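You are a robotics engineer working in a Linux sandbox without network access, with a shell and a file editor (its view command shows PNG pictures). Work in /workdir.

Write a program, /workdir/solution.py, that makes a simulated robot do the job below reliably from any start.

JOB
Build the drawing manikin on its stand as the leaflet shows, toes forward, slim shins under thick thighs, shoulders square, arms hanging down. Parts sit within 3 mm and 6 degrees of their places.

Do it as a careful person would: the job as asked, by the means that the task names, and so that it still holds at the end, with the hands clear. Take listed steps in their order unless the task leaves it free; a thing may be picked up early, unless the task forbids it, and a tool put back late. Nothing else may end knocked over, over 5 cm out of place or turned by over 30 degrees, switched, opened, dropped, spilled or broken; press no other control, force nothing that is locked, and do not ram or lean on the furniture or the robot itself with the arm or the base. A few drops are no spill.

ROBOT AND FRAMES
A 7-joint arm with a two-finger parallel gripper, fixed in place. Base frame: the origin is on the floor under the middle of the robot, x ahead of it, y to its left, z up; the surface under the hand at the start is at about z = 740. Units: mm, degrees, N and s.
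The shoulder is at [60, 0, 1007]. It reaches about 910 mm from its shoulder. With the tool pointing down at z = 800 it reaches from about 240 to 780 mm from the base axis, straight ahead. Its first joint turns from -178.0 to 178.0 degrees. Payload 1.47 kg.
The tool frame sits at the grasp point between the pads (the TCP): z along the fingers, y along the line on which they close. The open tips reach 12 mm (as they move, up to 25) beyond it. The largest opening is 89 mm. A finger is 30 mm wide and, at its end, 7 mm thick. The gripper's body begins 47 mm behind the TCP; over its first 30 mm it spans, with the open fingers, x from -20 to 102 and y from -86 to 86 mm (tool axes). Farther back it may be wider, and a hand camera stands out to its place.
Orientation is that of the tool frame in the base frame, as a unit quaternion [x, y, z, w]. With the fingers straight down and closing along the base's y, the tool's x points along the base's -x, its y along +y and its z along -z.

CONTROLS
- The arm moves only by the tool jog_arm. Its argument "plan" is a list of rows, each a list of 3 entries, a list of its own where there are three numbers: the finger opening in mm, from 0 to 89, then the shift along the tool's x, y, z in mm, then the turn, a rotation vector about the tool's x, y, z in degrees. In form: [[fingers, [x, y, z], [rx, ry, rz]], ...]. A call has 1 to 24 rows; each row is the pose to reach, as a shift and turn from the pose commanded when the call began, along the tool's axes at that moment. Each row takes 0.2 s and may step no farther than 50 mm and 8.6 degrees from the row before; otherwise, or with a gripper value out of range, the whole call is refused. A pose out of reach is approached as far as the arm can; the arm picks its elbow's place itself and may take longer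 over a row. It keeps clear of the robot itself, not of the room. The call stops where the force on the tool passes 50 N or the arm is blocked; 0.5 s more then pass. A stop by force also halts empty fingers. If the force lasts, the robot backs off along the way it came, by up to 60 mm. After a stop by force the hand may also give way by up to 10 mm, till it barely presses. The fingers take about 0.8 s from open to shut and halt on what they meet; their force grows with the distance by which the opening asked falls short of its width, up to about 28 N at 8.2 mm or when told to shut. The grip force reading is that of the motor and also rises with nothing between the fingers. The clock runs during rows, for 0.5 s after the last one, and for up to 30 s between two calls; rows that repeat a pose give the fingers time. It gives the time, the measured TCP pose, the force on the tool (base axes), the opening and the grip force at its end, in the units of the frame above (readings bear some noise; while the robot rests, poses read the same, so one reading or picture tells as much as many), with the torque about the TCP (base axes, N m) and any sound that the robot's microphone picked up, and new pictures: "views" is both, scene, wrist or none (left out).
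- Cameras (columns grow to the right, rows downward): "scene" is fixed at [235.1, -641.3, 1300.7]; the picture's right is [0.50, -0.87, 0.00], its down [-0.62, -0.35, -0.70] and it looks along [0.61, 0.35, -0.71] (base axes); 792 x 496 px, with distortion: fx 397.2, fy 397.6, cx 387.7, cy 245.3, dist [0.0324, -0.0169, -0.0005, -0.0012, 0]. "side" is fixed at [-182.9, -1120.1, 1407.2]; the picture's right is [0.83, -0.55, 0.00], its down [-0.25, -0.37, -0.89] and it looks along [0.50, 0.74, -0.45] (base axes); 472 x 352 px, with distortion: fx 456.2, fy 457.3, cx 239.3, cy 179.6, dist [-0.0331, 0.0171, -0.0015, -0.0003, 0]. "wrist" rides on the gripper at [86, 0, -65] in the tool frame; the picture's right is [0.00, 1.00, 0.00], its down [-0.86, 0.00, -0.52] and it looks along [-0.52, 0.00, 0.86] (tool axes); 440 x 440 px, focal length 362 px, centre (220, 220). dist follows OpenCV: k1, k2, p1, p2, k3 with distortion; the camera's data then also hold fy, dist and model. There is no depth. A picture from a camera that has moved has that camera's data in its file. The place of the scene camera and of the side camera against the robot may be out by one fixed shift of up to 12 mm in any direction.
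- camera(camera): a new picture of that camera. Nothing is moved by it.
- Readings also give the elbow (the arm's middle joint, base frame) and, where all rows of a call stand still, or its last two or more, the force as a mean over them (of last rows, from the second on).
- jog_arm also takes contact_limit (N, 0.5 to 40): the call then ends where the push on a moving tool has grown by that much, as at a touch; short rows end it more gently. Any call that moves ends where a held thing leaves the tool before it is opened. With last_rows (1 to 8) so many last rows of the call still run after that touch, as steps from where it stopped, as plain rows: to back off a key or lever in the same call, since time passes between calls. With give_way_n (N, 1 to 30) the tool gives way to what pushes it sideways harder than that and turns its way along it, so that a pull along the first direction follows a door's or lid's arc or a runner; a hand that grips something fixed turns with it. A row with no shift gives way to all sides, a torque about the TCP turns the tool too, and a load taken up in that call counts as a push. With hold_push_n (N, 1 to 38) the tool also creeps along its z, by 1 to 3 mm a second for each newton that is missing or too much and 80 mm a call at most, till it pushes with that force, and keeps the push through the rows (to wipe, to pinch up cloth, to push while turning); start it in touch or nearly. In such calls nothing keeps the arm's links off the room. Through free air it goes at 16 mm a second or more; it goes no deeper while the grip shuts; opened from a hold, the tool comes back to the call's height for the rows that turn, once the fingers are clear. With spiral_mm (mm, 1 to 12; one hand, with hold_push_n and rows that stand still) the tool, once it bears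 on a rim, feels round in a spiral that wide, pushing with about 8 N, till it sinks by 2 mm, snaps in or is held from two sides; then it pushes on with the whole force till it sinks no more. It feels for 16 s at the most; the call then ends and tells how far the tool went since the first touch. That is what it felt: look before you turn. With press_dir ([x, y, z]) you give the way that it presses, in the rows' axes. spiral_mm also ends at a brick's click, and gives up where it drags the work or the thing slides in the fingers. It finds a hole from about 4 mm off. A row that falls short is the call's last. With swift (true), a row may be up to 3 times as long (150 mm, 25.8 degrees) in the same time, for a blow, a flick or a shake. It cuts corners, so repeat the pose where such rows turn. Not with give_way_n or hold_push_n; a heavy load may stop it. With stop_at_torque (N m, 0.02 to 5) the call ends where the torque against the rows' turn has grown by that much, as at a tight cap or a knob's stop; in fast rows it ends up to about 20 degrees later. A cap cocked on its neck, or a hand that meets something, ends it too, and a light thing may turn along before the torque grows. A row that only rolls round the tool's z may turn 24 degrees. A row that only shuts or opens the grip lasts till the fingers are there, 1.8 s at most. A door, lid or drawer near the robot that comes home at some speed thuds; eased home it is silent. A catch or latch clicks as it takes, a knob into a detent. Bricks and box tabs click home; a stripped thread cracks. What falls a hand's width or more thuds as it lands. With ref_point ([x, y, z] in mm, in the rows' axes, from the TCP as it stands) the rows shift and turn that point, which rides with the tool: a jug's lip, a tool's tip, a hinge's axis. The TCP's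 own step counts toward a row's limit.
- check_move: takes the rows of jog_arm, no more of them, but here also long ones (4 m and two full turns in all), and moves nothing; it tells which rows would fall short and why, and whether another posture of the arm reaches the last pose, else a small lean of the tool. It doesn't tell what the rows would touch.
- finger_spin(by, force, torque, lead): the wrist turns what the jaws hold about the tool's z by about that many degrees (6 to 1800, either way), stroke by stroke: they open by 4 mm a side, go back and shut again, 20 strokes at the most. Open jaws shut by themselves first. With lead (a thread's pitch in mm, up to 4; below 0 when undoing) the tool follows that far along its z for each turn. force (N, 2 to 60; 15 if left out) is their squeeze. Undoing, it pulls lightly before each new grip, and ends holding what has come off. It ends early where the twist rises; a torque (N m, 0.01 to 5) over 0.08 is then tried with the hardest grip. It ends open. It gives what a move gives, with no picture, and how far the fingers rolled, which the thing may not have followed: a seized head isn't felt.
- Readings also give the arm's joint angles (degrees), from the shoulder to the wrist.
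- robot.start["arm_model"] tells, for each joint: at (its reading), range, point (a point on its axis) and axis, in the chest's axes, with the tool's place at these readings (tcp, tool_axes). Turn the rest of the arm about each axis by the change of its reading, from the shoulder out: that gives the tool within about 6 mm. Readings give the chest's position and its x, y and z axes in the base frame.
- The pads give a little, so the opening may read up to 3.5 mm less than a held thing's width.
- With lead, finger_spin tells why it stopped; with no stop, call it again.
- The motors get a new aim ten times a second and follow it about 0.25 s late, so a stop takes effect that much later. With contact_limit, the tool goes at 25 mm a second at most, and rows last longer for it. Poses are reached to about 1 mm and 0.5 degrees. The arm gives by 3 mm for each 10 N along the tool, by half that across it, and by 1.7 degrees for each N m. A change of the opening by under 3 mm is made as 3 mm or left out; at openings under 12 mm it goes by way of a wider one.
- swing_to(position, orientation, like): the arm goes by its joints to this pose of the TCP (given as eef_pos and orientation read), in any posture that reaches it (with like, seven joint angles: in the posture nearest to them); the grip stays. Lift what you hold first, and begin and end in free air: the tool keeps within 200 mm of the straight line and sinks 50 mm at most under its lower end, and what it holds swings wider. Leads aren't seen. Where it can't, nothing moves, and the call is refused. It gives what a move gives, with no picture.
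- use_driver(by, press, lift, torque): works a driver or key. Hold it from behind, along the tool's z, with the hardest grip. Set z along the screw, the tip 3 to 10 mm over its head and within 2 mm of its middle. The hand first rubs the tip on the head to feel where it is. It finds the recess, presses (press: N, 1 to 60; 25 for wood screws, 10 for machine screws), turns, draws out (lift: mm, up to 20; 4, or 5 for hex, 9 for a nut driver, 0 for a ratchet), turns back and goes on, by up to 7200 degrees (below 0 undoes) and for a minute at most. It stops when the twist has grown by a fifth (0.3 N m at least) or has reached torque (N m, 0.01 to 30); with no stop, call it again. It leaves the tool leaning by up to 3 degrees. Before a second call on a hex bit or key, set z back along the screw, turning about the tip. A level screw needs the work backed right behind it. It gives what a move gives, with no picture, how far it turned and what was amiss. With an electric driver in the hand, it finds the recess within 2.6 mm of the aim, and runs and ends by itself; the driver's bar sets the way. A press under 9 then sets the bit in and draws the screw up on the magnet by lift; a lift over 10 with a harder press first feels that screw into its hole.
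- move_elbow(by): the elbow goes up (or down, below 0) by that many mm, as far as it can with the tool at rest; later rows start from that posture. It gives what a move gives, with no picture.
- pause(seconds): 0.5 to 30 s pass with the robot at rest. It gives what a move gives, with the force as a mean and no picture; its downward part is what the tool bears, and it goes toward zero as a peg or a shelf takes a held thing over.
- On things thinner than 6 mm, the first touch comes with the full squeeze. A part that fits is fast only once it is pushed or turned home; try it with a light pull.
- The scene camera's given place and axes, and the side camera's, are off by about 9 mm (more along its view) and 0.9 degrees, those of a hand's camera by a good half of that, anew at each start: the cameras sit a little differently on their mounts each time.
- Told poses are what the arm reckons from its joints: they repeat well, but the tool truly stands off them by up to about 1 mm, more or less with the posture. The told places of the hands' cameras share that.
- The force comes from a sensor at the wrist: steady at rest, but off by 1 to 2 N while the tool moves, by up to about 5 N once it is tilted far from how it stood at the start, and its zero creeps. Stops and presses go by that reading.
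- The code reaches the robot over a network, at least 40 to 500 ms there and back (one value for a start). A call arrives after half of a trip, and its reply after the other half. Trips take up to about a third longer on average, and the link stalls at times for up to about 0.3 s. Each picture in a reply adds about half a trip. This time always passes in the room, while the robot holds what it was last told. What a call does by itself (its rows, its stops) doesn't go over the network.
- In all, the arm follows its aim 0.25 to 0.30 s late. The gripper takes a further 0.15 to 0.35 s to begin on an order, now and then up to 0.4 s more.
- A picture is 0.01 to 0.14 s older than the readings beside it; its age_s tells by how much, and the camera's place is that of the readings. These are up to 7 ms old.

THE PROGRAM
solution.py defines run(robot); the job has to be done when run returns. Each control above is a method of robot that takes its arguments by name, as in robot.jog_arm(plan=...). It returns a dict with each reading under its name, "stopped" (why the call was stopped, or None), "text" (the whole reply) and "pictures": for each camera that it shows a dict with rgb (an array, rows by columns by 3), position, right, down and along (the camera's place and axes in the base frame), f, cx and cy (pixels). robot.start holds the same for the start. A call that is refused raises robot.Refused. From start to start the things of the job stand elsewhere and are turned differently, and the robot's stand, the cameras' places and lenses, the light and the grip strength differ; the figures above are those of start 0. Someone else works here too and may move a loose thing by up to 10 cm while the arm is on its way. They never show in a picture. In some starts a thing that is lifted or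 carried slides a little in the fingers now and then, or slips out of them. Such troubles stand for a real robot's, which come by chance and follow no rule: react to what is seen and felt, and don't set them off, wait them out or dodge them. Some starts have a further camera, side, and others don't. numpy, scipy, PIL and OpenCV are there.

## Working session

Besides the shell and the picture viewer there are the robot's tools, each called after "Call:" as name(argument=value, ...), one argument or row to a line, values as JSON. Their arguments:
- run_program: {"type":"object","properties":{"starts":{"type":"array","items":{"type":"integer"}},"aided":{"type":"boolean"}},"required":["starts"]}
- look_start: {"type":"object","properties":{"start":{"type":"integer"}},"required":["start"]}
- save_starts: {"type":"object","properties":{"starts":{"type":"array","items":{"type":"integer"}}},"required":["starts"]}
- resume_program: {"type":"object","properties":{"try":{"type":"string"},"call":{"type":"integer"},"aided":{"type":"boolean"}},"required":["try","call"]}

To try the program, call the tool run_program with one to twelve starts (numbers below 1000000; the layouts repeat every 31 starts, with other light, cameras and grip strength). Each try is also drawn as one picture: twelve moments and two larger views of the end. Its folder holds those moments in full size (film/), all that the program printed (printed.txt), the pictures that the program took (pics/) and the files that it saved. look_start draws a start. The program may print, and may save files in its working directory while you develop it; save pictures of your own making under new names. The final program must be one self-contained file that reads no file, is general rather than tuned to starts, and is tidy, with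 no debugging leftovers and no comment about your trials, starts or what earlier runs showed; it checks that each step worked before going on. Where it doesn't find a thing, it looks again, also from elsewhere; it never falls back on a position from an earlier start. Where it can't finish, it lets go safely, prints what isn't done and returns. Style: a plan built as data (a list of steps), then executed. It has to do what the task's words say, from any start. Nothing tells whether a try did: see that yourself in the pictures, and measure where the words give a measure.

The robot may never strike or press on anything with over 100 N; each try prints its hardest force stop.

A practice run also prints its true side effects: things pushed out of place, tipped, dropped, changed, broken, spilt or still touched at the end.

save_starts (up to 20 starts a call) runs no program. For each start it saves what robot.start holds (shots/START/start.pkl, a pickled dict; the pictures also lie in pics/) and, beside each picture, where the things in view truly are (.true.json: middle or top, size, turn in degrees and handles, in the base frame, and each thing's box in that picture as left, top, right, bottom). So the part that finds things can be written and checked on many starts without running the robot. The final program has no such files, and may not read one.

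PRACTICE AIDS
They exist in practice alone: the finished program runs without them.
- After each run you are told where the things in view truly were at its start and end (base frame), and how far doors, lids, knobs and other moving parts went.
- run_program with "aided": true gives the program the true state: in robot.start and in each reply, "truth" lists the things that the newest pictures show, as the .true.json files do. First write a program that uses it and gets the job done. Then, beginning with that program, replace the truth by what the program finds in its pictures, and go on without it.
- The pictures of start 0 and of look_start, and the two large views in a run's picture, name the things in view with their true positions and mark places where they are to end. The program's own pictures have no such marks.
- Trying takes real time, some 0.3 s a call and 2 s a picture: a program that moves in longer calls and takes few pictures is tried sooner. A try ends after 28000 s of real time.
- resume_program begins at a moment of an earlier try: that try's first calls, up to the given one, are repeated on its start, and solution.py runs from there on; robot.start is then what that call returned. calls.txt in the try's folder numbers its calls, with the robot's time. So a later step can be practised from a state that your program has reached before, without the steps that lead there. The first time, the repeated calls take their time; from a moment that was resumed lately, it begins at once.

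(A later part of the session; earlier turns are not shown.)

```bash
cd /workdir/dev; cat src/3_eye.py
```

```text
# ----------------------------------------------------------------------------- vision

# Things that move together in a fit, and how far (mm, degrees) they may be off along and
# about the axes of the frame.
Guess = namedtuple("Guess", "things frame spread")
Outline = namedtuple("Outline", "places pixels normals materials")

WIDE, NEAR, FINE = (16, 12, 8, 5, 3, 2, 2), (8, 5, 3, 2, 2), (3, 2, 2)  # edge searches, px
STANDING = (8, 8, 1e-3, 1e-3, 1e-3, 3)      # the spread of the stand on the board


def chroma(rgb):
    """Red and blue against green, on a log scale that light and shade leave alone."""
    logs = np.log(np.maximum(rgb, 0) + 4)
    return logs[..., ::2] - logs[..., 1:2]


def sample(image, pixels, outside=0.0, method=cv2.INTER_LINEAR):
    if not pixels.size:
        return np.zeros(pixels.shape[:-1] + image.shape[2:])
    return cv2.remap(image, pixels.astype(np.float32), None, method, borderValue=(outside,) * 3)


def grown(mask, pixels):
    size = (2 * pixels + 1,) * 2
    return cv2.dilate(mask.astype(np.uint8), cv2.getStructuringElement(cv2.MORPH_ELLIPSE, size)) > 0


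class View:
    """A picture and its camera. blocked marks the pixels that the hand covers."""

    def __init__(self, picture):
        self.rgb = picture["rgb"].astype(np.float32)
        self.told = shift(picture["position"])
        axes = np.transpose([picture["right"], picture["down"], picture["along"]])
        self.told[:3, :3] = Rotation.from_matrix(axes).as_matrix()
        self.camera, self.focal = self.told, picture["f"]
        self.middle = np.array([picture["cx"], picture["cy"]]) - 0.5
        self.bend = picture.get("dist", (0, 0))[:2]
        self.chroma = chroma(cv2.blur(self.rgb, (3, 3)))
        self.blocked = np.zeros(self.rgb.shape[:2], bool)

    def project(self, points):
        local = carry(inv(self.camera), points)
        flat = local[..., :2] / np.maximum(local[..., 2:], 5)
        square = np.minimum((flat ** 2).sum(-1, keepdims=True), 2)
        return flat * (1 + self.bend[0] * square + self.bend[1] * square ** 2) * self.focal + self.middle

    def read(self, mask, points):
        """The mask's values at the points; NaN where they are out of sight."""
        values = np.where(self.blocked, np.nan, mask).astype(np.float32)
        return sample(values, self.project(points), np.nan, cv2.INTER_NEAREST)

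    def paint(self, pieces):
        mask = np.zeros(self.blocked.shape, np.uint8)
        for points in pieces:
            points = points[carry(inv(self.camera), points)[:, 2] > 5]
            if len(points):
                hull = cv2.convexHull(np.int32(self.project(points) * 16))
                cv2.fillConvexPoly(mask, hull, 1, shift=4)
        return mask

    def silhouette(self, thing, materials=(WOOD, STEEL)):
        if not self.shows(thing.centre(), -250):
            return np.zeros(self.blocked.shape, np.uint8)
        return self.paint(carry(thing.pose, points)
                          for points, material in thing.shape.pieces if material in materials)

    def shows(self, point, margin=0):
        return (np.abs(self.project(point) - self.middle) < self.middle - margin).all()

    def outline(self, thing, covered):
        """Points along the thing's outline, but for those near the covered pixels."""
        eye = carry(inv(thing.pose), origin(self.camera))
        holes = [(points, HOLE) for points, outward in thing.shape.holes
                 if unit(eye - points[0]) @ outward > 0.25]
        parts, fences = [], []
        for points, material in thing.shape.pieces + holes:
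            in_front = material == HOLE or (
                material == STEEL and (points[32] - points[0]) @ (eye - points[0]) > 0)
            points = carry(thing.pose, points)
            if carry(inv(self.camera), points)[:, 2].min() < 20:
                continue
            pixels = self.project(points)
            ring = cv2.convexHull(pixels.astype(np.float32), returnPoints=False)[:, 0]
            ring = np.append(ring, ring[0])
            sides = np.diff(pixels[ring], axis=0)
            normals = unit(sides[:, ::-1] * (1, -1) + 1e-9)
            ends = np.append(0, np.cumsum(norm(sides, axis=1)))
            steps = np.interp(np.arange(0.3, ends[-1], 3), ends, np.arange(len(ends)))
            side, share = steps.astype(int), steps[:, None] % 1
            places = points[ring[side]] * (1 - share) + points[ring[side + 1]] * share
            labels = np.tile([material, len(parts), in_front], (len(side), 1))
            parts.append(np.hstack([places, normals[side], labels]))
            fences.append((normals, (normals * pixels[ring[:-1]]).sum(1), material))
        table = np.vstack(parts + [np.empty((0, 8))])
        pixels = self.project(table[:, :3])
        keep = sample(np.float32(covered | self.blocked), pixels[None], 1)[0] == 0
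        keep &= (np.abs(pixels - self.middle) < self.middle - 6).all(1)
        for number, (normals, limits, material) in enumerate(fences):
            asked = keep & (table[:, 6] != number) & ((table[:, 7] == 0) | (table[:, 5] == material))
            gaps = [((pixels[asked] + out * table[asked, 3:5]) @ normals.T - limits).max(1)
                    for out in (0.02, 2.5)]
            keep[asked] = np.min(gaps, axis=0) > np.where(table[asked, 5] < material, 2, 0)
        return Outline(table[keep, :3], pixels[keep], table[keep, 3:5], table[keep, 5])

    def across(self, outline, offsets):
        """The colours at these distances outside the outline."""
        pixels = outline.pixels[:, None] + outline.normals[:, None] * np.array(offsets)[:, None]
        return sample(self.rgb, pixels, method=cv2.INTER_CUBIC)

    def rates(self, outline, frame):
        """How far the outline moves outwards for each mm and degree that the frame moves."""
        local = carry(inv(self.camera), outline.places)
        inward = -(outline.normals * local[:, :2]).sum(1) / local[:, 2]
        push = np.column_stack([outline.normals, inward]) * self.focal / local[:, 2:]
        push = push @ self.camera[:3, :3].T
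        twist = np.radians(np.cross(outline.places - origin(frame), push))
        return np.hstack([push @ frame[:3, :3], twist @ frame[:3, :3]])


class Eye:
    """Finds things in the wrist camera's pictures and refines their poses."""

    def __init__(self, hand, start):
        self.hand, self.room = hand, hand.room
        self.told_mount = inv(hand.pose) @ View(start["pictures"]["wrist"]).told
        self.error = np.eye(4)      # how the camera truly sits against its told place
        self.white, self.vividness = np.zeros(2), 1.0

    def mount(self):
        return self.told_mount @ self.error

    def view(self, picture):
        """A view from the hand as it stands, whose readings are truer than the picture's."""
        view = View(picture)
        view.told, view.width = self.hand.pose @ self.told_mount, self.hand.width
        self.adjust(view)
        return view

    def adjust(self, view):
        """Puts the view's camera where it truly sits, and masks the fingers."""
        view.camera, tool = view.told @ self.error, view.told @ inv(self.told_mount)
        fingers = [corners([box]) * (1.15, side, 1)
                   for box in gripper_boxes(view.width)[:3] for side in (1, -1)]
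        view.blocked = grown(view.paint(carry(tool, finger) for finger in fingers), 5)

    # Colours

    def learn_colours(self, views):
        """Takes the table as white and the board's green as the measure of vividness."""
        points = plane(self.room.board, BOARD_SIZE / 2 + 70, 10)
        beyond = self.room.beyond_board(points)
        seen = np.array([[view.read(view.chroma[..., i], points) for i in (0, 1)] for view in views])
        self.white = np.nanmedian(seen[:, :, beyond > 35], axis=(0, 2))
        green = np.nanmedian(seen[:, :, beyond < -30], axis=(0, 2)) - self.white
        self.vividness = np.clip(-green[0] / 0.23, 0.6, 1.6)

    def likeness(self, colours, material):
        """From 0 to 1, how much the colours (as chroma) are those of the material.

        Wood that mirrors the gripper loses its yellow, and counts half.
        """
        red, blue = np.moveaxis((colours - self.white) / self.vividness, -1, 0)
        if material == WOOD:
            return (np.clip((red + 0.05) / 0.13, 0, 1) * np.clip((0.01 - blue) / 0.32, 0.5, 1)
                    * np.clip((0.18 - blue - 1.3 * red) / 0.14, 0, 1))
        if material == STEEL:
            return np.clip((red + 0.2) / 0.12, 0, 1) * np.clip((0.14 - red) / 0.1, 0, 1)
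        return np.clip((red + 0.15) / 0.3, 0, 1)

    def mask(self, view, material):
        alike = self.likeness(view.chroma, material) > {WOOD: 0.68, WALNUT: 0.9, STEEL: 0.5}[material]
        if material == WOOD:
            return alike
        return alike & ~grown(self.mask(view, WOOD), 4 if material == STEEL else 1)

    # Fitting outlines

    def _edges(self, view, outline, reach):
        """How far outside the outline the picture's edge lies; NaN where there is none.

        An edge is the sharpest change of colour that has the material just inside it.
        """
        offsets = np.arange(-reach - 7, reach + 3.1, 0.5)
        colours, rows = view.across(outline, offsets), np.arange(len(outline.pixels))
        tints = np.dstack([chroma(colours), 0.4 * np.log(np.maximum(colours.sum(2), 0) + 30)])
        kinds = outline.materials[:, None]
        inside = np.select([kinds == WOOD, kinds == WALNUT],
                           [self.likeness(tints[..., :2], kind) for kind in (WOOD, WALNUT)], -3 * tints[..., 2])
        drop = np.max([inside[:, start:start - 20] for start in (0, 3, 6, 9)], axis=0) - inside[:, 19:-1]
        drop = np.where(kinds == STEEL, reach <= 5, drop)
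        sharpness = norm(gaussian_filter1d(tints, 1.5, axis=1, order=1), axis=2)[:, 14:-6]
        best = (sharpness * np.clip(drop, 0, 0.5) * np.exp(-0.5 * (offsets[14:-6] / reach) ** 2)).argmax(1)
        found = (drop[rows, best] > 0.35) & (sharpness[rows, best] > 0.018)
        window = colours[rows[:, None], best[:, None] + np.arange(8, 21)]
        inner, outer = window[:, 1:3].mean(1), window[:, -3:-1].mean(1)
        step, shade = inner - outer, unit(outer + 1)
        weight = step - 0.8 * (step * shade).sum(1, keepdims=True) * shade
        share = ((window - outer[:, None]) * weight[:, None]).sum(2)
        share /= (step * weight).sum(1, keepdims=True) + 1e-6
        return np.where(found, offsets[best + 14] - 2.25 + share[:, 2:-2].sum(1) / 2, np.nan)

    def _outlines(self, view, things, others):
        """The things' outlines where no other wood meets them; others counts that wood."""
        things = [thing for thing in things if view.shows(thing.centre(), -100)]
        masks = [view.silhouette(thing) for thing in things]
        for thing, own in zip(things, masks):
            outline = view.outline(thing, grown(others + sum(masks) > own, 4))
            if len(outline.pixels):
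                yield thing, outline

    def _others(self, view, things):
        skipped = list(things) + list(self.hand.load or ())[:1]
        return sum((view.silhouette(thing) for thing in self.room.things if thing not in skipped),
                   np.zeros(view.blocked.shape, np.uint8))

    def fit(self, views, guesses, reaches=NEAR, shake=0.35, calibrate=False):
        """Moves the guessed things so that their outlines meet the edges in the views.

        Each view may be off by shake, and its edges may lie a little inside or outside.
        Sets each thing's match (the share of its outline found), marks (from -1 to 1, how
        well its pins and holes show), missed (how many points were not found) and support
        (the points found less those missed).
        """
        things = list({id(thing): thing for guess in guesses for thing in guess.things}.values())
        others = [self._others(view, things) for view in views]
        spread = np.hstack([np.array([5, 5, 5, 1, 1, 1]) if calibrate else np.full(6, 1e-4)]
                           + [guess.spread for guess in guesses] + [(shake,) * 3 + (0.3,)] * len(views))
        total, first_view = np.zeros(len(spread)), 6 + 6 * len(guesses)
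        for reach in reaches:
            square, pull = np.diag(spread ** -2.0), -total / spread ** 2
            tally = {thing: np.zeros((2, 2)) for thing in things}
            for number, view in enumerate(views):
                own = slice(first_view + 4 * number, first_view + 4 * number + 4)
                view.camera = shift(total[own][:3]) @ view.told @ self.error
                for thing, outline in self._outlines(view, things, others[number]):
                    miss = self._edges(view, outline, reach) - total[own][3]
                    np.add.at(tally[thing], (1 * (outline.materials > WALNUT), 1 * (np.abs(miss) < 1.3)), 1)
                    rates = np.zeros((len(miss), len(spread)))
                    rates[:, :6] = -view.rates(outline, view.camera)
                    rates[:, own] = 1
                    rates[:, own][:, :3] = -view.rates(outline, np.eye(4))[:, :3]
                    for index, guess in enumerate(guesses, 1):
                        if thing in guess.things:
                            rates[:, 6 * index:6 * index + 6] = view.rates(outline, guess.frame)
                    weights = np.nan_to_num(1 / (1 + (miss / (0.3 * reach)) ** 2))
                    square += rates.T * weights @ rates
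                    pull += rates.T * weights @ np.nan_to_num(miss)
            change = np.linalg.solve(square, pull)
            total += change
            self.error = self.error @ motion(change[:6])
            for index, guess in enumerate(guesses, 1):
                for thing in guess.things:
                    thing.pose = about(guess.frame, motion(change[6 * index:][:6])) @ thing.pose
        for view in views:
            view.camera = view.told @ self.error
        for thing, (body, marks) in tally.items():
            thing.match = body[1] / max(body.sum(), 20)
            thing.marks = (marks[1] - marks[0]) / (marks.sum() + 10)
            thing.missed, thing.support = body[0] + marks[0], (body + marks) @ (-1, 1)

    def search(self, views, things, frame, changes):
        """Makes that one of the changes, given in the frame, with which the outlines show most."""
        poses, others = [thing.pose for thing in things], [self._others(view, things) for view in views]

        def contrast(change):
            total = 0
            for thing, pose in zip(things, poses):
                thing.pose = about(frame, change) @ pose
            for view, wood in zip(views, others):
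                for _, outline in self._outlines(view, things, wood):
                    inner, outer = view.across(outline, (-2, 2)).transpose(1, 0, 2)
                    steps = norm(inner - outer, axis=1) / norm(inner + outer + 30, axis=1)
                    total += (np.minimum(steps, 0.25) - 0.06)[outline.materials != WALNUT].sum()
            return total

        contrast(max(changes, key=contrast))

    def filled(self, views, thing):
        """The share of the thing's body that the views show as wood; NaN if they hardly show it."""
        points = carry(thing.pose, thing.shape.core)
        seen = np.array([view.read(self.mask(view, WOOD), points[None]) for view in views])
        return np.nanmean(seen) if np.isfinite(seen).sum() > 30 else np.nan

    def stray_wood(self, view, point, radius):
        """Whether wood that belongs to no known thing shows on the floor round the point."""
        known = grown(self._others(view, []) + view.paint([self.room.leaflet])
                      + view.silhouette(self.room.stand, [WALNUT]), 9)
        stray = ~grown(~self.mask(view, WOOD) | known, 2)
        return np.nansum(view.read(stray, plane(shift(point), (radius, radius), 3))) > 12

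    # Finding things

    def find_board(self, views, centre, half_size, spacing, yaws):
        """The board's pose: where a rectangle of its size covers the most green, if any."""
        votes = 0
        for view in views:
            light = view.rgb.sum(2)
            red, blue = (view.chroma - np.median(view.chroma[light > np.quantile(light, 0.9)], 0)).T
            green = ((red < -0.11) & (blue < 0.03)).T & (light > 60)
            votes += np.nan_to_num(view.read(green * 1.5 - 0.5, plane(centre, half_size, spacing)))
        options = []
        for yaw in yaws:
            points = plane(centre @ turn(Z * yaw), half_size, spacing)
            cells = (carry(inv(centre), points)[..., 1::-1] + half_size[::-1]) / spacing
            size = tuple(int(side // spacing) // 2 * 2 + 1 for side in BOARD_SIZE[::-1])
            cover = cv2.boxFilter(sample(votes, cells), -1, size, borderType=cv2.BORDER_CONSTANT)
            options.append((cover.max(), yaw, points.reshape(-1, 3)[cover.argmax()]))
        cover, yaw, point = max(options, key=lambda option: option[0])
        if cover < 0.2:
            return None
        board = shift(point) @ turn(Z * (heading(axis(centre, 0)) + yaw))
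        return board @ turn(Z * (0 if axis(board, 1) @ point > 0 else 180))

    def _solid(self, views, material, points, share):
        """Which of the points that share of the views show in the material."""
        seen = np.array([view.read(grown(self.mask(view, material), 1), points) for view in views])
        count = np.isfinite(seen).sum(0)
        return (count >= 2) & (np.nansum(seen, 0) > share * count)

    def _patches(self, points, solid, known, gap, least):
        """The connected patches of solid points away from known things, the largest first."""
        if known:
            clouds = KDTree(np.vstack([carry(thing.pose, thing.shape.cloud) for thing in known]))
            solid[solid] = clouds.query(points[solid])[0] > gap
        _, labels, sizes, _ = cv2.connectedComponentsWithStats(np.uint8(solid))
        sizes = sizes[:, cv2.CC_STAT_AREA]
        return [points[labels == n] for n in 1 + np.argsort(-sizes[1:]) if sizes[n] >= least]

    def footprints(self, views, material, known=(), margin=150):
        """The patches just over the floor that the views agree to show in the material."""
        points = plane(self.room.board, BOARD_SIZE / 2 + margin, 2.5)
        points[..., 2] = 10 + (self.room.floor(points) if material == WOOD else points[..., 2])
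        share = 0.75 if material == WOOD else 0.55
        solid = np.any([self._solid(views, material, points + up * Z, share) for up in (-3, 4)], 0)
        return self._patches(points, ~grown(~solid, 1), known, 10, 4)

    def find_studs(self, views):
        """The tops of the small steel studs that stand on the board."""
        points = plane(self.room.board, BOARD_SIZE / 2 - 20, 1.5)
        solid = np.all([self._solid(views, STEEL, points + up * Z, 0.55) for up in (5, 9)], 0)
        patches = self._patches(points, solid, self.room.things, 4, 3)
        tops = [patch.mean(0) + CIRCLE[::4] * 3.5 + 11 * Z for patch in patches if len(patch) < 60]
        return np.reshape(tops, (-1, 3))

    def identify(self, views, point, shapes):
        """The loose part, resting in one of its ways, that looks most like what is at the point."""
        views = [view for view in views if view.shows(point, 10)]
        views = sorted(views, key=lambda view: norm(origin(view.camera) - point))[:6]
        masks = [self.mask(view, WOOD) for view in views]
        options = [list(self._placings(views, masks, point, shape)) for shape in shapes]
        things = []
        for placings in sorted(options, key=lambda placings: -max(p[0] for p in placings))[:5]:
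            for _, thing in placings:
                self.fit(views, [self.freedom(thing)])
                things.append(thing)
            if max(map(self.credit, things)) > 0.88:
                break
        return max(things, key=self.credit)

    def _placings(self, views, masks, point, shape):
        """For each of the shape's rests, where it is best covered by wood, and a score."""
        nudges = plane(np.eye(4), (6, 6), 3).reshape(-1, 1, 3)
        floor = self.room.floor(point)
        for up in shape.rests:
            yaws = (0,) if shape.round and up[2] > 0.9 else range(0, 360, 9)
            poses = np.array([shape.resting(up, yaw, *point[:2], floor) for yaw in yaws])
            cores = carry(poses, shape.core)
            low = np.abs(cores[0, :, 2] - floor - 8) < 7
            moves = (point - cores[:, low].mean(1))[:, None, None] * (1, 1, 0) + nudges
            points = (cores[:, None] + moves).reshape(-1, len(shape.core), 3)
            seen = np.array([view.read(mask, points) for view, mask in zip(views, masks)])
            shares = np.nansum(seen, (0, 2)) / np.maximum(np.isfinite(seen).sum((0, 2)), 1)
            shares = shares.reshape(moves.shape[:2])
            best = shares.max(1).argmax()
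            for yaw in {best, (best + len(yaws) // 2) % len(yaws)}:
                pose = shift(moves[yaw, shares[yaw].argmax(), 0]) @ poses[yaw]
                yield shape.volume ** 0.5 * (5 * shares[yaw].max() - 4), Thing(shape, pose)

    def credit(self, thing):
        """A loose thing's match, less if it floats or lies in an unusual way."""
        points = carry(thing.pose, thing.shape.points)
        gap = (points[:, 2] - self.room.floor(points)).min()
        usual = thing.shape.name == "arm" or thing.up()[2] > 0.8
        return thing.match + 0.1 * thing.marks - 0.03 * max(abs(gap) - 2, 0) - (0 if usual else 0.12)

    def freedom(self, thing):
        """How a loose thing may be off: on the board's edge it may lean as well."""
        if thing is self.room.stand:
            return Guess([thing], thing.pose, STANDING)
        points = carry(thing.pose, thing.shape.points)
        beyond = self.room.beyond_board(points[points[:, 2] < points[:, 2].min() + 12])
        lean = 0.1 if thing.up()[2] > 0.999 else 2
        if beyond.max() > -4 and beyond.min() < 4:
            return Guess([thing], shift(thing.centre()), (8, 8, 4, 10, 10, 20))
        return Guess([thing], shift(thing.centre()), (8, 8, lean / 4, lean, lean, 20))
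```

```bash
cd /workdir/dev; cat src/4_grasps.py
```

```text
# ----------------------------------------------------------------------------- grasps

# A way to hold a shape: the tool's poses in the part's frame, one for each closing direction.
# The open tool stands askew by roll; the part rights itself as the fingers close.
Way = namedtuple("Way", "cost grip opening holds roll")
# Where the tool takes or leaves a part: its pose there, and the postures from which it
# gets there along a straight line, empty and laden.
Station = namedtuple("Station", "cost pose empty laden")
Grasp = namedtuple("Grasp", "cost thing way hold pick place goal")
NO_GRASP = Grasp(np.inf, *[None] * 6)

STAND_OFF = 42.0        # how far from its pin or hole a part is held for aiming


def room_to_leave(shape):
    return 4.5 if shape.name == "arm" else 8.0


@cache
def ways_to_hold(shape):
    ways = []
    for grip in shape.grips:
        frames = shift(grip.point) @ turn(np.outer(np.subtract(grip.directions, 90), Z)) @ DOWN
        for pitch, aside, bite in product(grip.pitches, grip.asides, (1, 0.7, 0.35)):
            back = shift(aside, 0, bite * grip.bite - finger_tip(grip.width))
            holds = frames @ turn(Y * pitch) @ back
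            own = folded(carry(inv(holds[0]), shape.cloud))
            if box_distance(own, gripper_boxes(grip.width + 10)) > 2:
                cost = grip.cost + abs(aside) + 25 * (1 - bite) + 6 * (pitch < 0)
                ways += [Way(cost + 6 * abs(roll), grip, grip.width + 10, holds, about(inv(back), turn(X * roll)))
                         for roll in ([0] if shape.round or abs(pitch) > 30 else [0, 9, -9, 18, -18])]
                ways.append(Way(cost + 45, grip, grip.width + 4.5, holds, np.eye(4)))
    return ways


class Planner:
    """Chooses how to hold a part so that the arm can both take it and bring it to its goal."""

    def __init__(self, room):
        self.room, self.reach = room, room.reach

    def hover(self, poses, opening):
        """Where the empty hand stands before it goes straight to the poses."""
        back = poses @ shift(-55 * Z)
        up = Z - axis(poses, 1) * axis(poses, 1)[:, 2:]
        lift = np.maximum(CLEAR - self.room.floor_space(back, opening), 15)
        return shift(up * lift[:, None]) @ back

    def stations(self, poses, width, opening, obstacles, line):
        """The stations at the poses, which the laden hand leaves or enters along line.

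        Coming from the side, the inner finger may just brush the waist.
        """
        room, reach, line = self.room, self.reach, np.broadcast_to(line, (len(poses), 3))
        brush = 3 if norm(line[0, :2]) > 20 else 0
        stations = [Station(np.inf, pose, None, None) for pose in poses]
        gaps = np.minimum(room.gripper_space(poses, opening, obstacles) + brush,
                          5 * room.floor_space(poses, width) - 8)
        numbers = np.flatnonzero(gaps > 1)
        joints = reach.solve(poses[numbers])
        numbers, joints = (rows[np.isfinite(joints[:, 0])] for rows in (numbers, joints))
        if not len(numbers):
            return stations
        poses, gaps = poses[numbers], np.minimum(gaps[numbers], room.arm_space(joints, obstacles) - 5)
        costs, ends = reach.strain(joints), []
        for end, fingers in ((self.hover(poses, opening), opening), (shift(line[numbers]) @ poses, width)):
            posture = joints
            for share in (0.25, 0.55, 1):
                posture = reach.follow(shift(share * (origin(end) - origin(poses))) @ poses, posture)
                gaps = np.minimum(gaps, room.space(posture, fingers, obstacles) + brush)
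            ends.append(posture)
        for number, cost, gap, empty, laden in zip(numbers, costs, gaps, *ends):
            if gap > 1:
                stations[number] = Station(cost + 90 / gap, stations[number].pose, empty, laden)
        return stations

    def best(self, thing, goals, line, costs=0):
        """The cheapest grasp that brings the thing along line to one of the goals.

        The fingers had best point down; where the line is level, they must end up level.
        """
        shape, obstacles, options = thing.shape, self.room.obstacles(but=[thing]), []
        for way in ways_to_hold(shape):
            poses = thing.pose @ way.holds @ way.roll
            picks = way.cost + angle(axis(poses, 2), -Z) ** 2 / 100
            picks[self.room.floor_space(poses, way.grip.width) < 1.8] = np.inf
            slants = angle(axis(goals @ way.holds[:, None], 2), -Z)
            places = costs + (slants ** 2 / 100 if line[2] > 20
                              else np.where(np.abs(slants - 90) < 7, 0, np.inf))
            options.append(((picks + places.min(1)).min(), way, poses, picks, places))
        best = NO_GRASP
        for least, way, poses, pick_costs, place_costs in sorted(options, key=lambda o: o[0]):
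            if least + 12 >= best.cost:
                break
            width = way.grip.width
            picks = self.stations(poses, width, way.opening, obstacles, CLEAR * Z)
            pick_costs = pick_costs + [pick.cost for pick in picks]
            for i in np.argsort(pick_costs)[:1 if shape.round else None]:
                totals = pick_costs[i] + place_costs[i]
                worth = np.flatnonzero(totals < min(best.cost, totals.min() + 80))
                if len(worth):
                    places = self.stations(goals[worth] @ way.holds[i], width,
                                           width + room_to_leave(shape), obstacles, line)
                    cost, j, place = min(zip(totals[worth] + [p.cost for p in places], worth, places))
                    if cost < best.cost:
                        best = Grasp(cost, thing, way, way.holds[i], picks[i], place, goals[j])
        return best

    def arm_costs(self, figures, step):
        """The costs of bringing an arm to the figures, held from its back or from its front.

        The elbow has flats, and the arm may roll onto one of them as the fingers close.
        """
        way = min(ways_to_hold(SHAPES["arm"]), key=lambda way: way.cost + abs(way.holds[0, 2, 2]))
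        spine = carry(figures[0], np.outer(range(0, 360, 10), Z))
        obstacles, goals = np.vstack([self.room.fixed, spine]), figures @ placed(step)
        line, width = axis(goals, 0) * (step.depth + STAND_OFF), way.grip.width
        costs = [[station.cost for station in self.stations(goals @ hold, width, width, obstacles, line)]
                 for hold in [*way.holds, *turn(np.outer((-13, 13), Z)) @ way.holds]]
        return np.minimum(np.reshape(costs, (2, 2, -1)), 100).mean(0)

    def stand_turn(self, stand):
        """By how much to turn the stand so that the hand can bring both arms from the side."""
        turns = np.arange(-100, 101, 5)
        figures = stand.pose @ turn(np.outer(turns, Z))
        left, right = (self.arm_costs(figures, step) for step in PLAN if step.action == "hang")
        costs = gaussian_filter1d(left + right[::-1], 1.2)
        costs = costs.min(0) + 0.1 * costs.max(0) + np.abs(turns) / 10 + 5 * (turns != 0)
        return turns[2:-2][costs[2:-2].argmin()]

    def twist(self, stand, degrees):
        """A grasp of the stand's pins with which the wrist can turn it that far."""
        obstacles = self.room.obstacles(but=[stand])
        poses = stand.pose @ turn(np.outer(np.linspace(0, degrees, 6), Z))
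        for way in sorted(ways_to_hold(stand.shape), key=lambda way: way.cost + 99 * way.holds[0, 2, 2]):
            for hold in way.holds:
                stations = self.stations(poses @ hold, way.grip.width, way.opening, obstacles, 30 * Z)
                if (max(station.cost for station in stations) < np.inf
                        and np.abs(np.diff([station.laden for station in stations], axis=0)).max() < 45):
                    return Grasp(0, stand, way, hold, stations[0], stations[-1], poses[-1])
        raise Trouble("the stand can't be turned")

    def mounted_grasp(self, thing):
        """The cheapest grasp of a mounted part, to set it right."""
        obstacles, goal = self.room.obstacles(but=[thing]), self.room.stand.pose @ thing.home
        line, best = axis(goal, 0) * 30 if thing.shape.name == "arm" else Z, NO_GRASP
        for way in sorted(ways_to_hold(thing.shape), key=lambda way: way.cost):
            if way.cost < best.cost:
                picks = self.stations(thing.pose @ way.holds, way.grip.width, way.opening, obstacles, line)
                for hold, pick in zip(way.holds, picks):
                    cost = way.cost + pick.cost + angle(axis(pick.pose, 2), -Z) / 3
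                    if cost < best.cost:
                        best = Grasp(cost, thing, way, hold, pick, pick, goal)
        if best is NO_GRASP:
            raise Trouble(f"the {thing.shape.name} is out of the hand's reach")
        return best

    def parking(self, thing, up):
        """Poses on free spots of the board for a part that lay with up on top, and their costs."""
        room, shape = self.room, thing.shape
        spots = plane(room.board, BOARD_SIZE / 2 - 50, 25).reshape(-1, 3)
        gaps = KDTree(room.obstacles(but=[thing])[:, :2]).query(spots[:, :2])[0]
        needed = 50 + norm(shape.points - shape.centre, axis=1).max()
        spot_costs = 2 * np.maximum(needed - gaps, 0) + np.abs(norm(spots[:, :2], axis=1) - 520) / 10
        rests = [(shape.rests[0], 0), (up, 70)] + [(rest, 40) for rest in shape.rests[1:]]
        goals, costs = [], []
        for _ in range(2):
            spot = spots[spot_costs.argmin()]
            for (rest, cost), yaw, drop in product(rests, range(0, 360, 45), (0, 10)):
                goals.append(shape.resting(rest, yaw, *spot[:2], spot[2] + drop))
                costs.append(spot_costs.min() + cost + 3 * drop)
            spot_costs[norm(spots - spot, axis=1) < 120] = np.inf
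        return np.array(goals), np.array(costs)

    def park(self, thing):
        goals, costs = self.parking(thing, thing.up())
        return self.best(thing, goals, CLEAR * Z, costs)

    def next_grasp(self, figure, step, later, patience):
        """The grasp that mounts the step's part or, failing that, one that makes it easier.

        later lists the steps that are still to come; patience is the highest cost of a
        grasp that is taken without more ado. Also tells which of the two it is.
        """
        loose = [thing for thing in self.room.things if thing.home is None]
        things = [thing for thing in loose if thing.shape.name == step.part]
        if not things:
            raise Trouble(f"no {step.part} is to be seen")
        fallen = [thing for thing in loose if norm((thing.centre() - origin(figure))[:2]) < 60]
        if fallen and fallen[0] not in things:
            parked = self.park(fallen[0])
            if parked is not NO_GRASP:
                return parked, False
        things = [thing for thing in things if thing in fallen] or things
        goals = figure @ placed(step) @ turn(np.outer(SHAPES[step.part].turns, Z))
        line = Z * max(step.depth + STAND_OFF, CLEAR - step.place[2])
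        if step.action == "hang":
            line = axis(goals[0], 0) * (step.depth + STAND_OFF)
            sides = [step] + [other for other in later if other.action == "hang"]
            costs = [self.arm_costs(figure[None], side)[:, 0] for side in sides]
            things = min(permutations(things), key=lambda arms: sum(
                cost[int(arm.up()[1] > 0)] for cost, arm in zip(costs, arms)))[:1]
        direct = min((self.best(thing, goals, line) for thing in things), key=lambda g: g.cost)
        if direct.cost < patience:
            return direct, True
        parked = min(map(self.park, things), key=lambda g: g.cost)
        if direct.cost < parked.cost + 60:
            return direct, True
        neighbours = [other for other in loose if 0 < norm(other.centre() - things[0].centre()) < 130]
        if parked is NO_GRASP:
            parked = min(map(self.park, neighbours), key=lambda g: g.cost, default=NO_GRASP)
        if parked is NO_GRASP:
            raise Trouble(f"the {step.part} is out of the hand's reach")
        return parked, False
```

```bash
cd /workdir/dev; cat src/5_scout.py
```

```text
# ---------------------------------------------------------------------------- looking

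# Ways to vary a look that the arm can't take: bearing, slant and the factor on the distance.
LOOKS = np.array(sorted(product((0, 20, -20, 40, -40, 65, -65, 90, -90, 135, -135, 180),
                                (0, -15, 15, -30, 30), (1, 0.85, 1.2, 1.45, 1.8)),
                        key=lambda look: abs(look[0]) / 25 + abs(look[1]) / 12 + 6 * abs(np.log(look[2]))))
# The heights of the figure's joints, and how far each may lean forwards or backwards.
JOINTS, BENDS = (300, 238, 184, 106, 36), (0, 0.6, -0.6, 1.2, -1.2, 1.8, -1.8, 2.4, -2.4)
# Ways in which a part may have slid and pivoted between the fingers.
SLIDES = np.array(list(product((0, 6, -6), [0], (0, 4, 8), [0], (0, 9, -9, 20, -20, 35, -35), [0])))


class Scout:
    """Points the camera and keeps the room's list of things true to what it shows.

    parts holds the mounted parts by the names of their steps; the stand's pose is the
    figure's frame.
    """

    def __init__(self, robot, hand):
        self.robot, self.hand, self.room = robot, hand, hand.room
        self.eye, self.parts = Eye(hand, robot.start), {}
        self.sweeps, self.calibrated = 0, False

    def snap(self):
        self.hand.rest()
        reply = self.robot.camera(camera="wrist")
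        log_view(self, reply)  #D
        return self.eye.view(reply["pictures"]["wrist"])

    def looks(self, point, bearings, distance, slant=31):
        """Views of the point along about these bearings, slanted from the vertical."""
        room, views = self.room, []
        if self.hand.opening < OPEN:
            self.hand.grip(OPEN)
        obstacles = thinned(room.obstacles(), 8)
        for bearing in bearings:
            poses = (shift(point) @ turn(np.outer(bearing + LOOKS[:, 0] + 90, Z))
                     @ turn(np.outer(180 - slant - LOOKS[:, 1], X))
                     @ shift(np.outer(-distance * LOOKS[:, 2], Z)) @ inv(self.eye.mount()))
            poses = poses[room.floor_space(poses, self.hand.width) > CLEAR]
            for some in np.split(poses, (12, 60)):
                joints = room.reach.solve(some)
                free = joints[room.space(joints, self.hand.width, obstacles) > 40]
                if len(free):
                    self.hand.travel(free[0])
                    views.append(self.snap())
                    break
        return views

    def sweep(self, places):
        """Views of these places on and around the board, along it in both directions."""
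        board, views = self.room.board, []
        if carry(inv(board), origin(self.hand.pose))[0] > 0:
            places = places[::-1]
        for row, bearing in ((places, 0), (places[::-1], 180)):
            for u, v in row:
                views += self.looks(carry(board, u * X + v * Y), [heading(axis(board, 0)) + bearing], 400)
        return views

    # The figure

    def figure(self):
        return list(self.parts.values())

    def figure_views(self):
        height = max(carry(thing.home, thing.shape.points)[:, 2].max() for thing in self.figure())
        point = self.room.stand.point(Z * height / 2)
        return self.looks(point, heading(point) + np.array([-120, -40, 40, 120]),
                          max(230, 60 + 0.85 * height), 27 + height / 12)

    def fit_figure(self, views, stand_too=False):
        """Fits the mounted parts; if they are not in their places, as those of a bent figure."""
        start, supports = self.room.stand.pose, {}
        for bend in BENDS:
            supports[bend] = self.fit_bent(views, start, bend, stand_too)
            if all(thing.missed < 20 + thing.support for thing in self.figure()[1:]):
                return
        note("bends", list(supports.values()))  #D
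        self.fit_bent(views, start, max(BENDS, key=lambda bend: supports[bend] - 15 * abs(bend)), stand_too)

    def fit_bent(self, views, start, bend, stand_too):
        """Fits the figure from a first guess; each part may sit loosely on the one below."""
        things = self.figure()
        for thing in things:
            thing.pose = thing.home
            for height in JOINTS:
                if height < thing.centre()[2]:
                    thing.pose = about(shift(Z * height), turn(X * bend)) @ thing.pose
            thing.pose = start @ thing.pose
        guesses = [Guess(things, start, STANDING)] if stand_too else []
        for number, thing in list(enumerate(things))[1:]:
            guesses.append(Guess([thing], thing.pose, (0.4, 0.4, 0.5, 1.5, 1.5, 4)))
            if thing.shape is not things[number - 1].shape and thing.shape.name != "arm":
                frame = start @ shift(0, 0, origin(thing.home)[2])
                guesses.append(Guess(things[number:], frame, (0.5, 0.5, 0.2, 0.7, 0.7, 0.7)))
        self.eye.fit(views, guesses, WIDE)
        return sum(thing.support for thing in things[1:])

    def misfit(self, thing):
        """How far, in mm and degrees, a mounted part is from its place."""
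        error = inv(self.room.stand.pose @ thing.home) @ thing.pose
        turned = angle(axis(error, 2), Z) if thing.shape.round else norm(turn_vector(error))
        return norm(carry(error, thing.shape.centre) - thing.shape.centre), turned

    def in_place(self, thing):
        return np.less(self.misfit(thing), (2.5, 5.5)).all()

    def fit_load(self, view):
        """Fits the part in the fingers, where it may have slid or pivoted, and masks it."""
        hand, eye, thing = self.hand, self.eye, self.hand.load[0]
        frame = hand.pose @ shift(0, 0, finger_tip(hand.width) - 8)

        def support_from(slide, pivot=4):
            thing.pose = about(frame, motion(slide)) @ hand.pose @ hand.gripped
            eye.fit([view], [Guess([thing], frame, (2, 0.5, 0.4, 1, pivot, 2))], WIDE, shake=0.01)
            return thing.support - 0.5 * norm(slide[:3]) - 0.2 * norm(slide[3:])

        unmoved = support_from(np.zeros(6), 0.6)
        if thing.match < 0.7 and support_from(max(SLIDES, key=support_from)) < unmoved + 15:
            support_from(np.zeros(6), 0.6)
        if thing.shape.name == "arm":
            eye.search([view], [thing], thing.pose, turn(np.outer(np.arange(-21, 22, 1.5), Z)))
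            eye.fit([view], [Guess([thing], thing.pose, (0.01,) * 5 + (5,))], FINE, shake=0.01)
        note("load", thing.shape.name, vec(inv(frame) @ thing.pose @ inv(hand.pose @ hand.gripped) @ frame), thing.match, thing.marks, thing.support)  #D
        hand.load = (thing, inv(hand.pose) @ thing.pose)
        view.blocked |= grown(view.silhouette(thing), 4)
        return view

    # Taking stock

    def find_board(self):
        """Finds the board roughly in the first pictures, or in more from farther round."""
        pictures = [self.robot.start["pictures"][camera] for camera in ("scene", "wrist")]
        for swing in (50, -100, 0):
            board = self.eye.find_board([View(picture) for picture in pictures],
                                        shift(450, 0, TABLE_Z + BOARD_THICKNESS),
                                        np.array([900, 900]), 10, range(0, 180, 2))
            if board is not None:
                return board
            self.hand.swing(self.hand.joints + swing * np.eye(7)[0])
            pictures += [self.robot.camera(camera=camera)["pictures"][camera] for camera in ("scene", "wrist")]
        raise Trouble("the board is not to be seen")

    def find_stand(self, views):
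        """Finds the stand with what it bears; returns closer views of it."""
        room, eye = self.room, self.eye
        patches = eye.footprints(views, WALNUT)
        if not patches or len(patches[0]) < 400:
            raise Trouble("the stand is not to be seen")
        place = shift(*patches[0].mean(0)[:2], origin(room.board)[2])
        if room.stand is None:
            room.stand = self.parts["stand"] = Thing(SHAPES["stand"], place)
            room.stand.home = np.eye(4)
        stand, things = room.stand, self.figure()
        room.things = list(things)
        moved = shift(origin(place - stand.pose)) if norm(origin(place - stand.pose)) > 12 else np.eye(4)
        for thing in things:
            thing.pose = moved @ thing.pose
        close = self.figure_views()
        guess = Guess(things, stand.pose, STANDING)
        eye.fit(views + close, [guess], WIDE, calibrate=not self.calibrated)
        eye.search(close, things, stand.pose, turn(np.outer(range(0, 180 if len(things) == 1 else 360, 3), Z)))
        eye.fit(views + close, [guess._replace(frame=stand.pose)], FINE, calibrate=not self.calibrated)
        if stand.match < 0.5:
            raise Trouble("the stand is not to be made out")
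        return close

    def find_mounted(self, views):
        """Lists as mounted the parts that the views show in their places."""
        self.fit_figure(views, stand_too=True)
        stand, known = self.room.stand, self.parts
        self.parts = {"stand": stand}
        for step in PLAN:
            if step.part and all(name in self.parts for name in step.on):
                thing = known.get(step.name) or Thing(SHAPES[step.part], stand.pose @ placed(step))
                thing.home = placed(step) if thing.home is None else thing.home
                note("filled", step.name, self.eye.filled(views, thing))  #D
                share = self.eye.filled(views, thing)
                if share > 0.9 or step.name in known and not share < 0.6:
                    self.parts[step.name] = thing
        self.room.things = [thing for thing in self.room.things if thing.home is None] + self.figure()
        if list(self.parts) != list(known):
            self.fit_figure(views, stand_too=True)

    def missing(self):
        return (Counter(SHAPES[step.part] for step in PLAN if step.part)
                - Counter(thing.shape for thing in self.room.things))

    def find_loose(self, views, closer, margin):
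        """Adds the loose parts that are still missing; closer takes more views of each patch."""
        room, eye, found = self.room, self.eye, []
        patches = eye.footprints(views, WOOD, room.things, margin)
        for patch in [patch for patch in patches if norm(patch.mean(0)[:2]) < 900][:16]:
            if not self.missing():
                break
            points = [patch.mean(0)]
            if closer:
                views += self.looks(points[0], heading(points[0]) + np.array([-70, 0, 70]), 240)
                along = (patch - points[0]) @ np.linalg.svd(patch - points[0], full_matrices=False)[2][0]
                points += [patch[along > 0].mean(0), patch[along <= 0].mean(0)]
            thing = max((eye.identify(views, point, list(self.missing())) for point in points), key=eye.credit)
            note("patch", len(patch), thing.shape.name, thing.centre(), thing.up(), eye.credit(thing), thing.match)  #D
            found.append(thing)
            if closer and eye.credit(thing) > 0.55:
                room.things.append(thing)
        for thing in sorted(found, key=eye.credit, reverse=True):
            if not closer and eye.credit(thing) > 0.72 and thing.shape in self.missing():
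                room.things.append(thing)

    def take_stock(self):
        """Finds the board, the figure as far as it stands, and the loose parts."""
        room, eye = self.room, self.eye
        if room.board is None:
            room.set_board(self.find_board())
        self.sweeps += 1
        views = self.sweep([(u + 40 * ((self.sweeps - 1) % 3), 0) for u in range(-400, 321, 180)])
        eye.learn_colours(views)
        close = self.find_stand(views)
        views += close
        for view in views:
            eye.adjust(view)
        if not self.calibrated:
            board = eye.find_board(views, room.board, np.array([600, 300]), 2.5, np.arange(-5, 5.1, 0.5))
            room.set_board(room.board if board is None else board)
            eye.learn_colours(views)
        self.find_mounted(close)
        self.find_loose(views, False, 150)
        if self.missing():
            self.find_loose(views, True, 150)
        if self.missing():
            views += self.sweep([(-620, 0), (-400, 260), (-300, -260), (0, -260), (300, -260), (400, 260), (620, 0)])
            self.find_loose(views, True, 330)
        loose = [thing for thing in room.things if thing.home is None]
        if not self.calibrated:
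            guesses = [Guess(self.figure(), room.stand.pose, STANDING)]
            eye.fit(views, guesses + [eye.freedom(thing) for thing in loose], calibrate=True)
        for thing in loose:
            if thing.shape.round and thing.up()[2] < 0.995:
                thing.pose = thing.pose @ turn(Z * (heading(thing.up()) + 90))
        room.studs = eye.find_studs(views)
        self.calibrated = True
        note("stock", vec(eye.error), origin(room.board), vec(room.stand.pose), [s.name for s in self.missing()], list(self.parts))  #D
```

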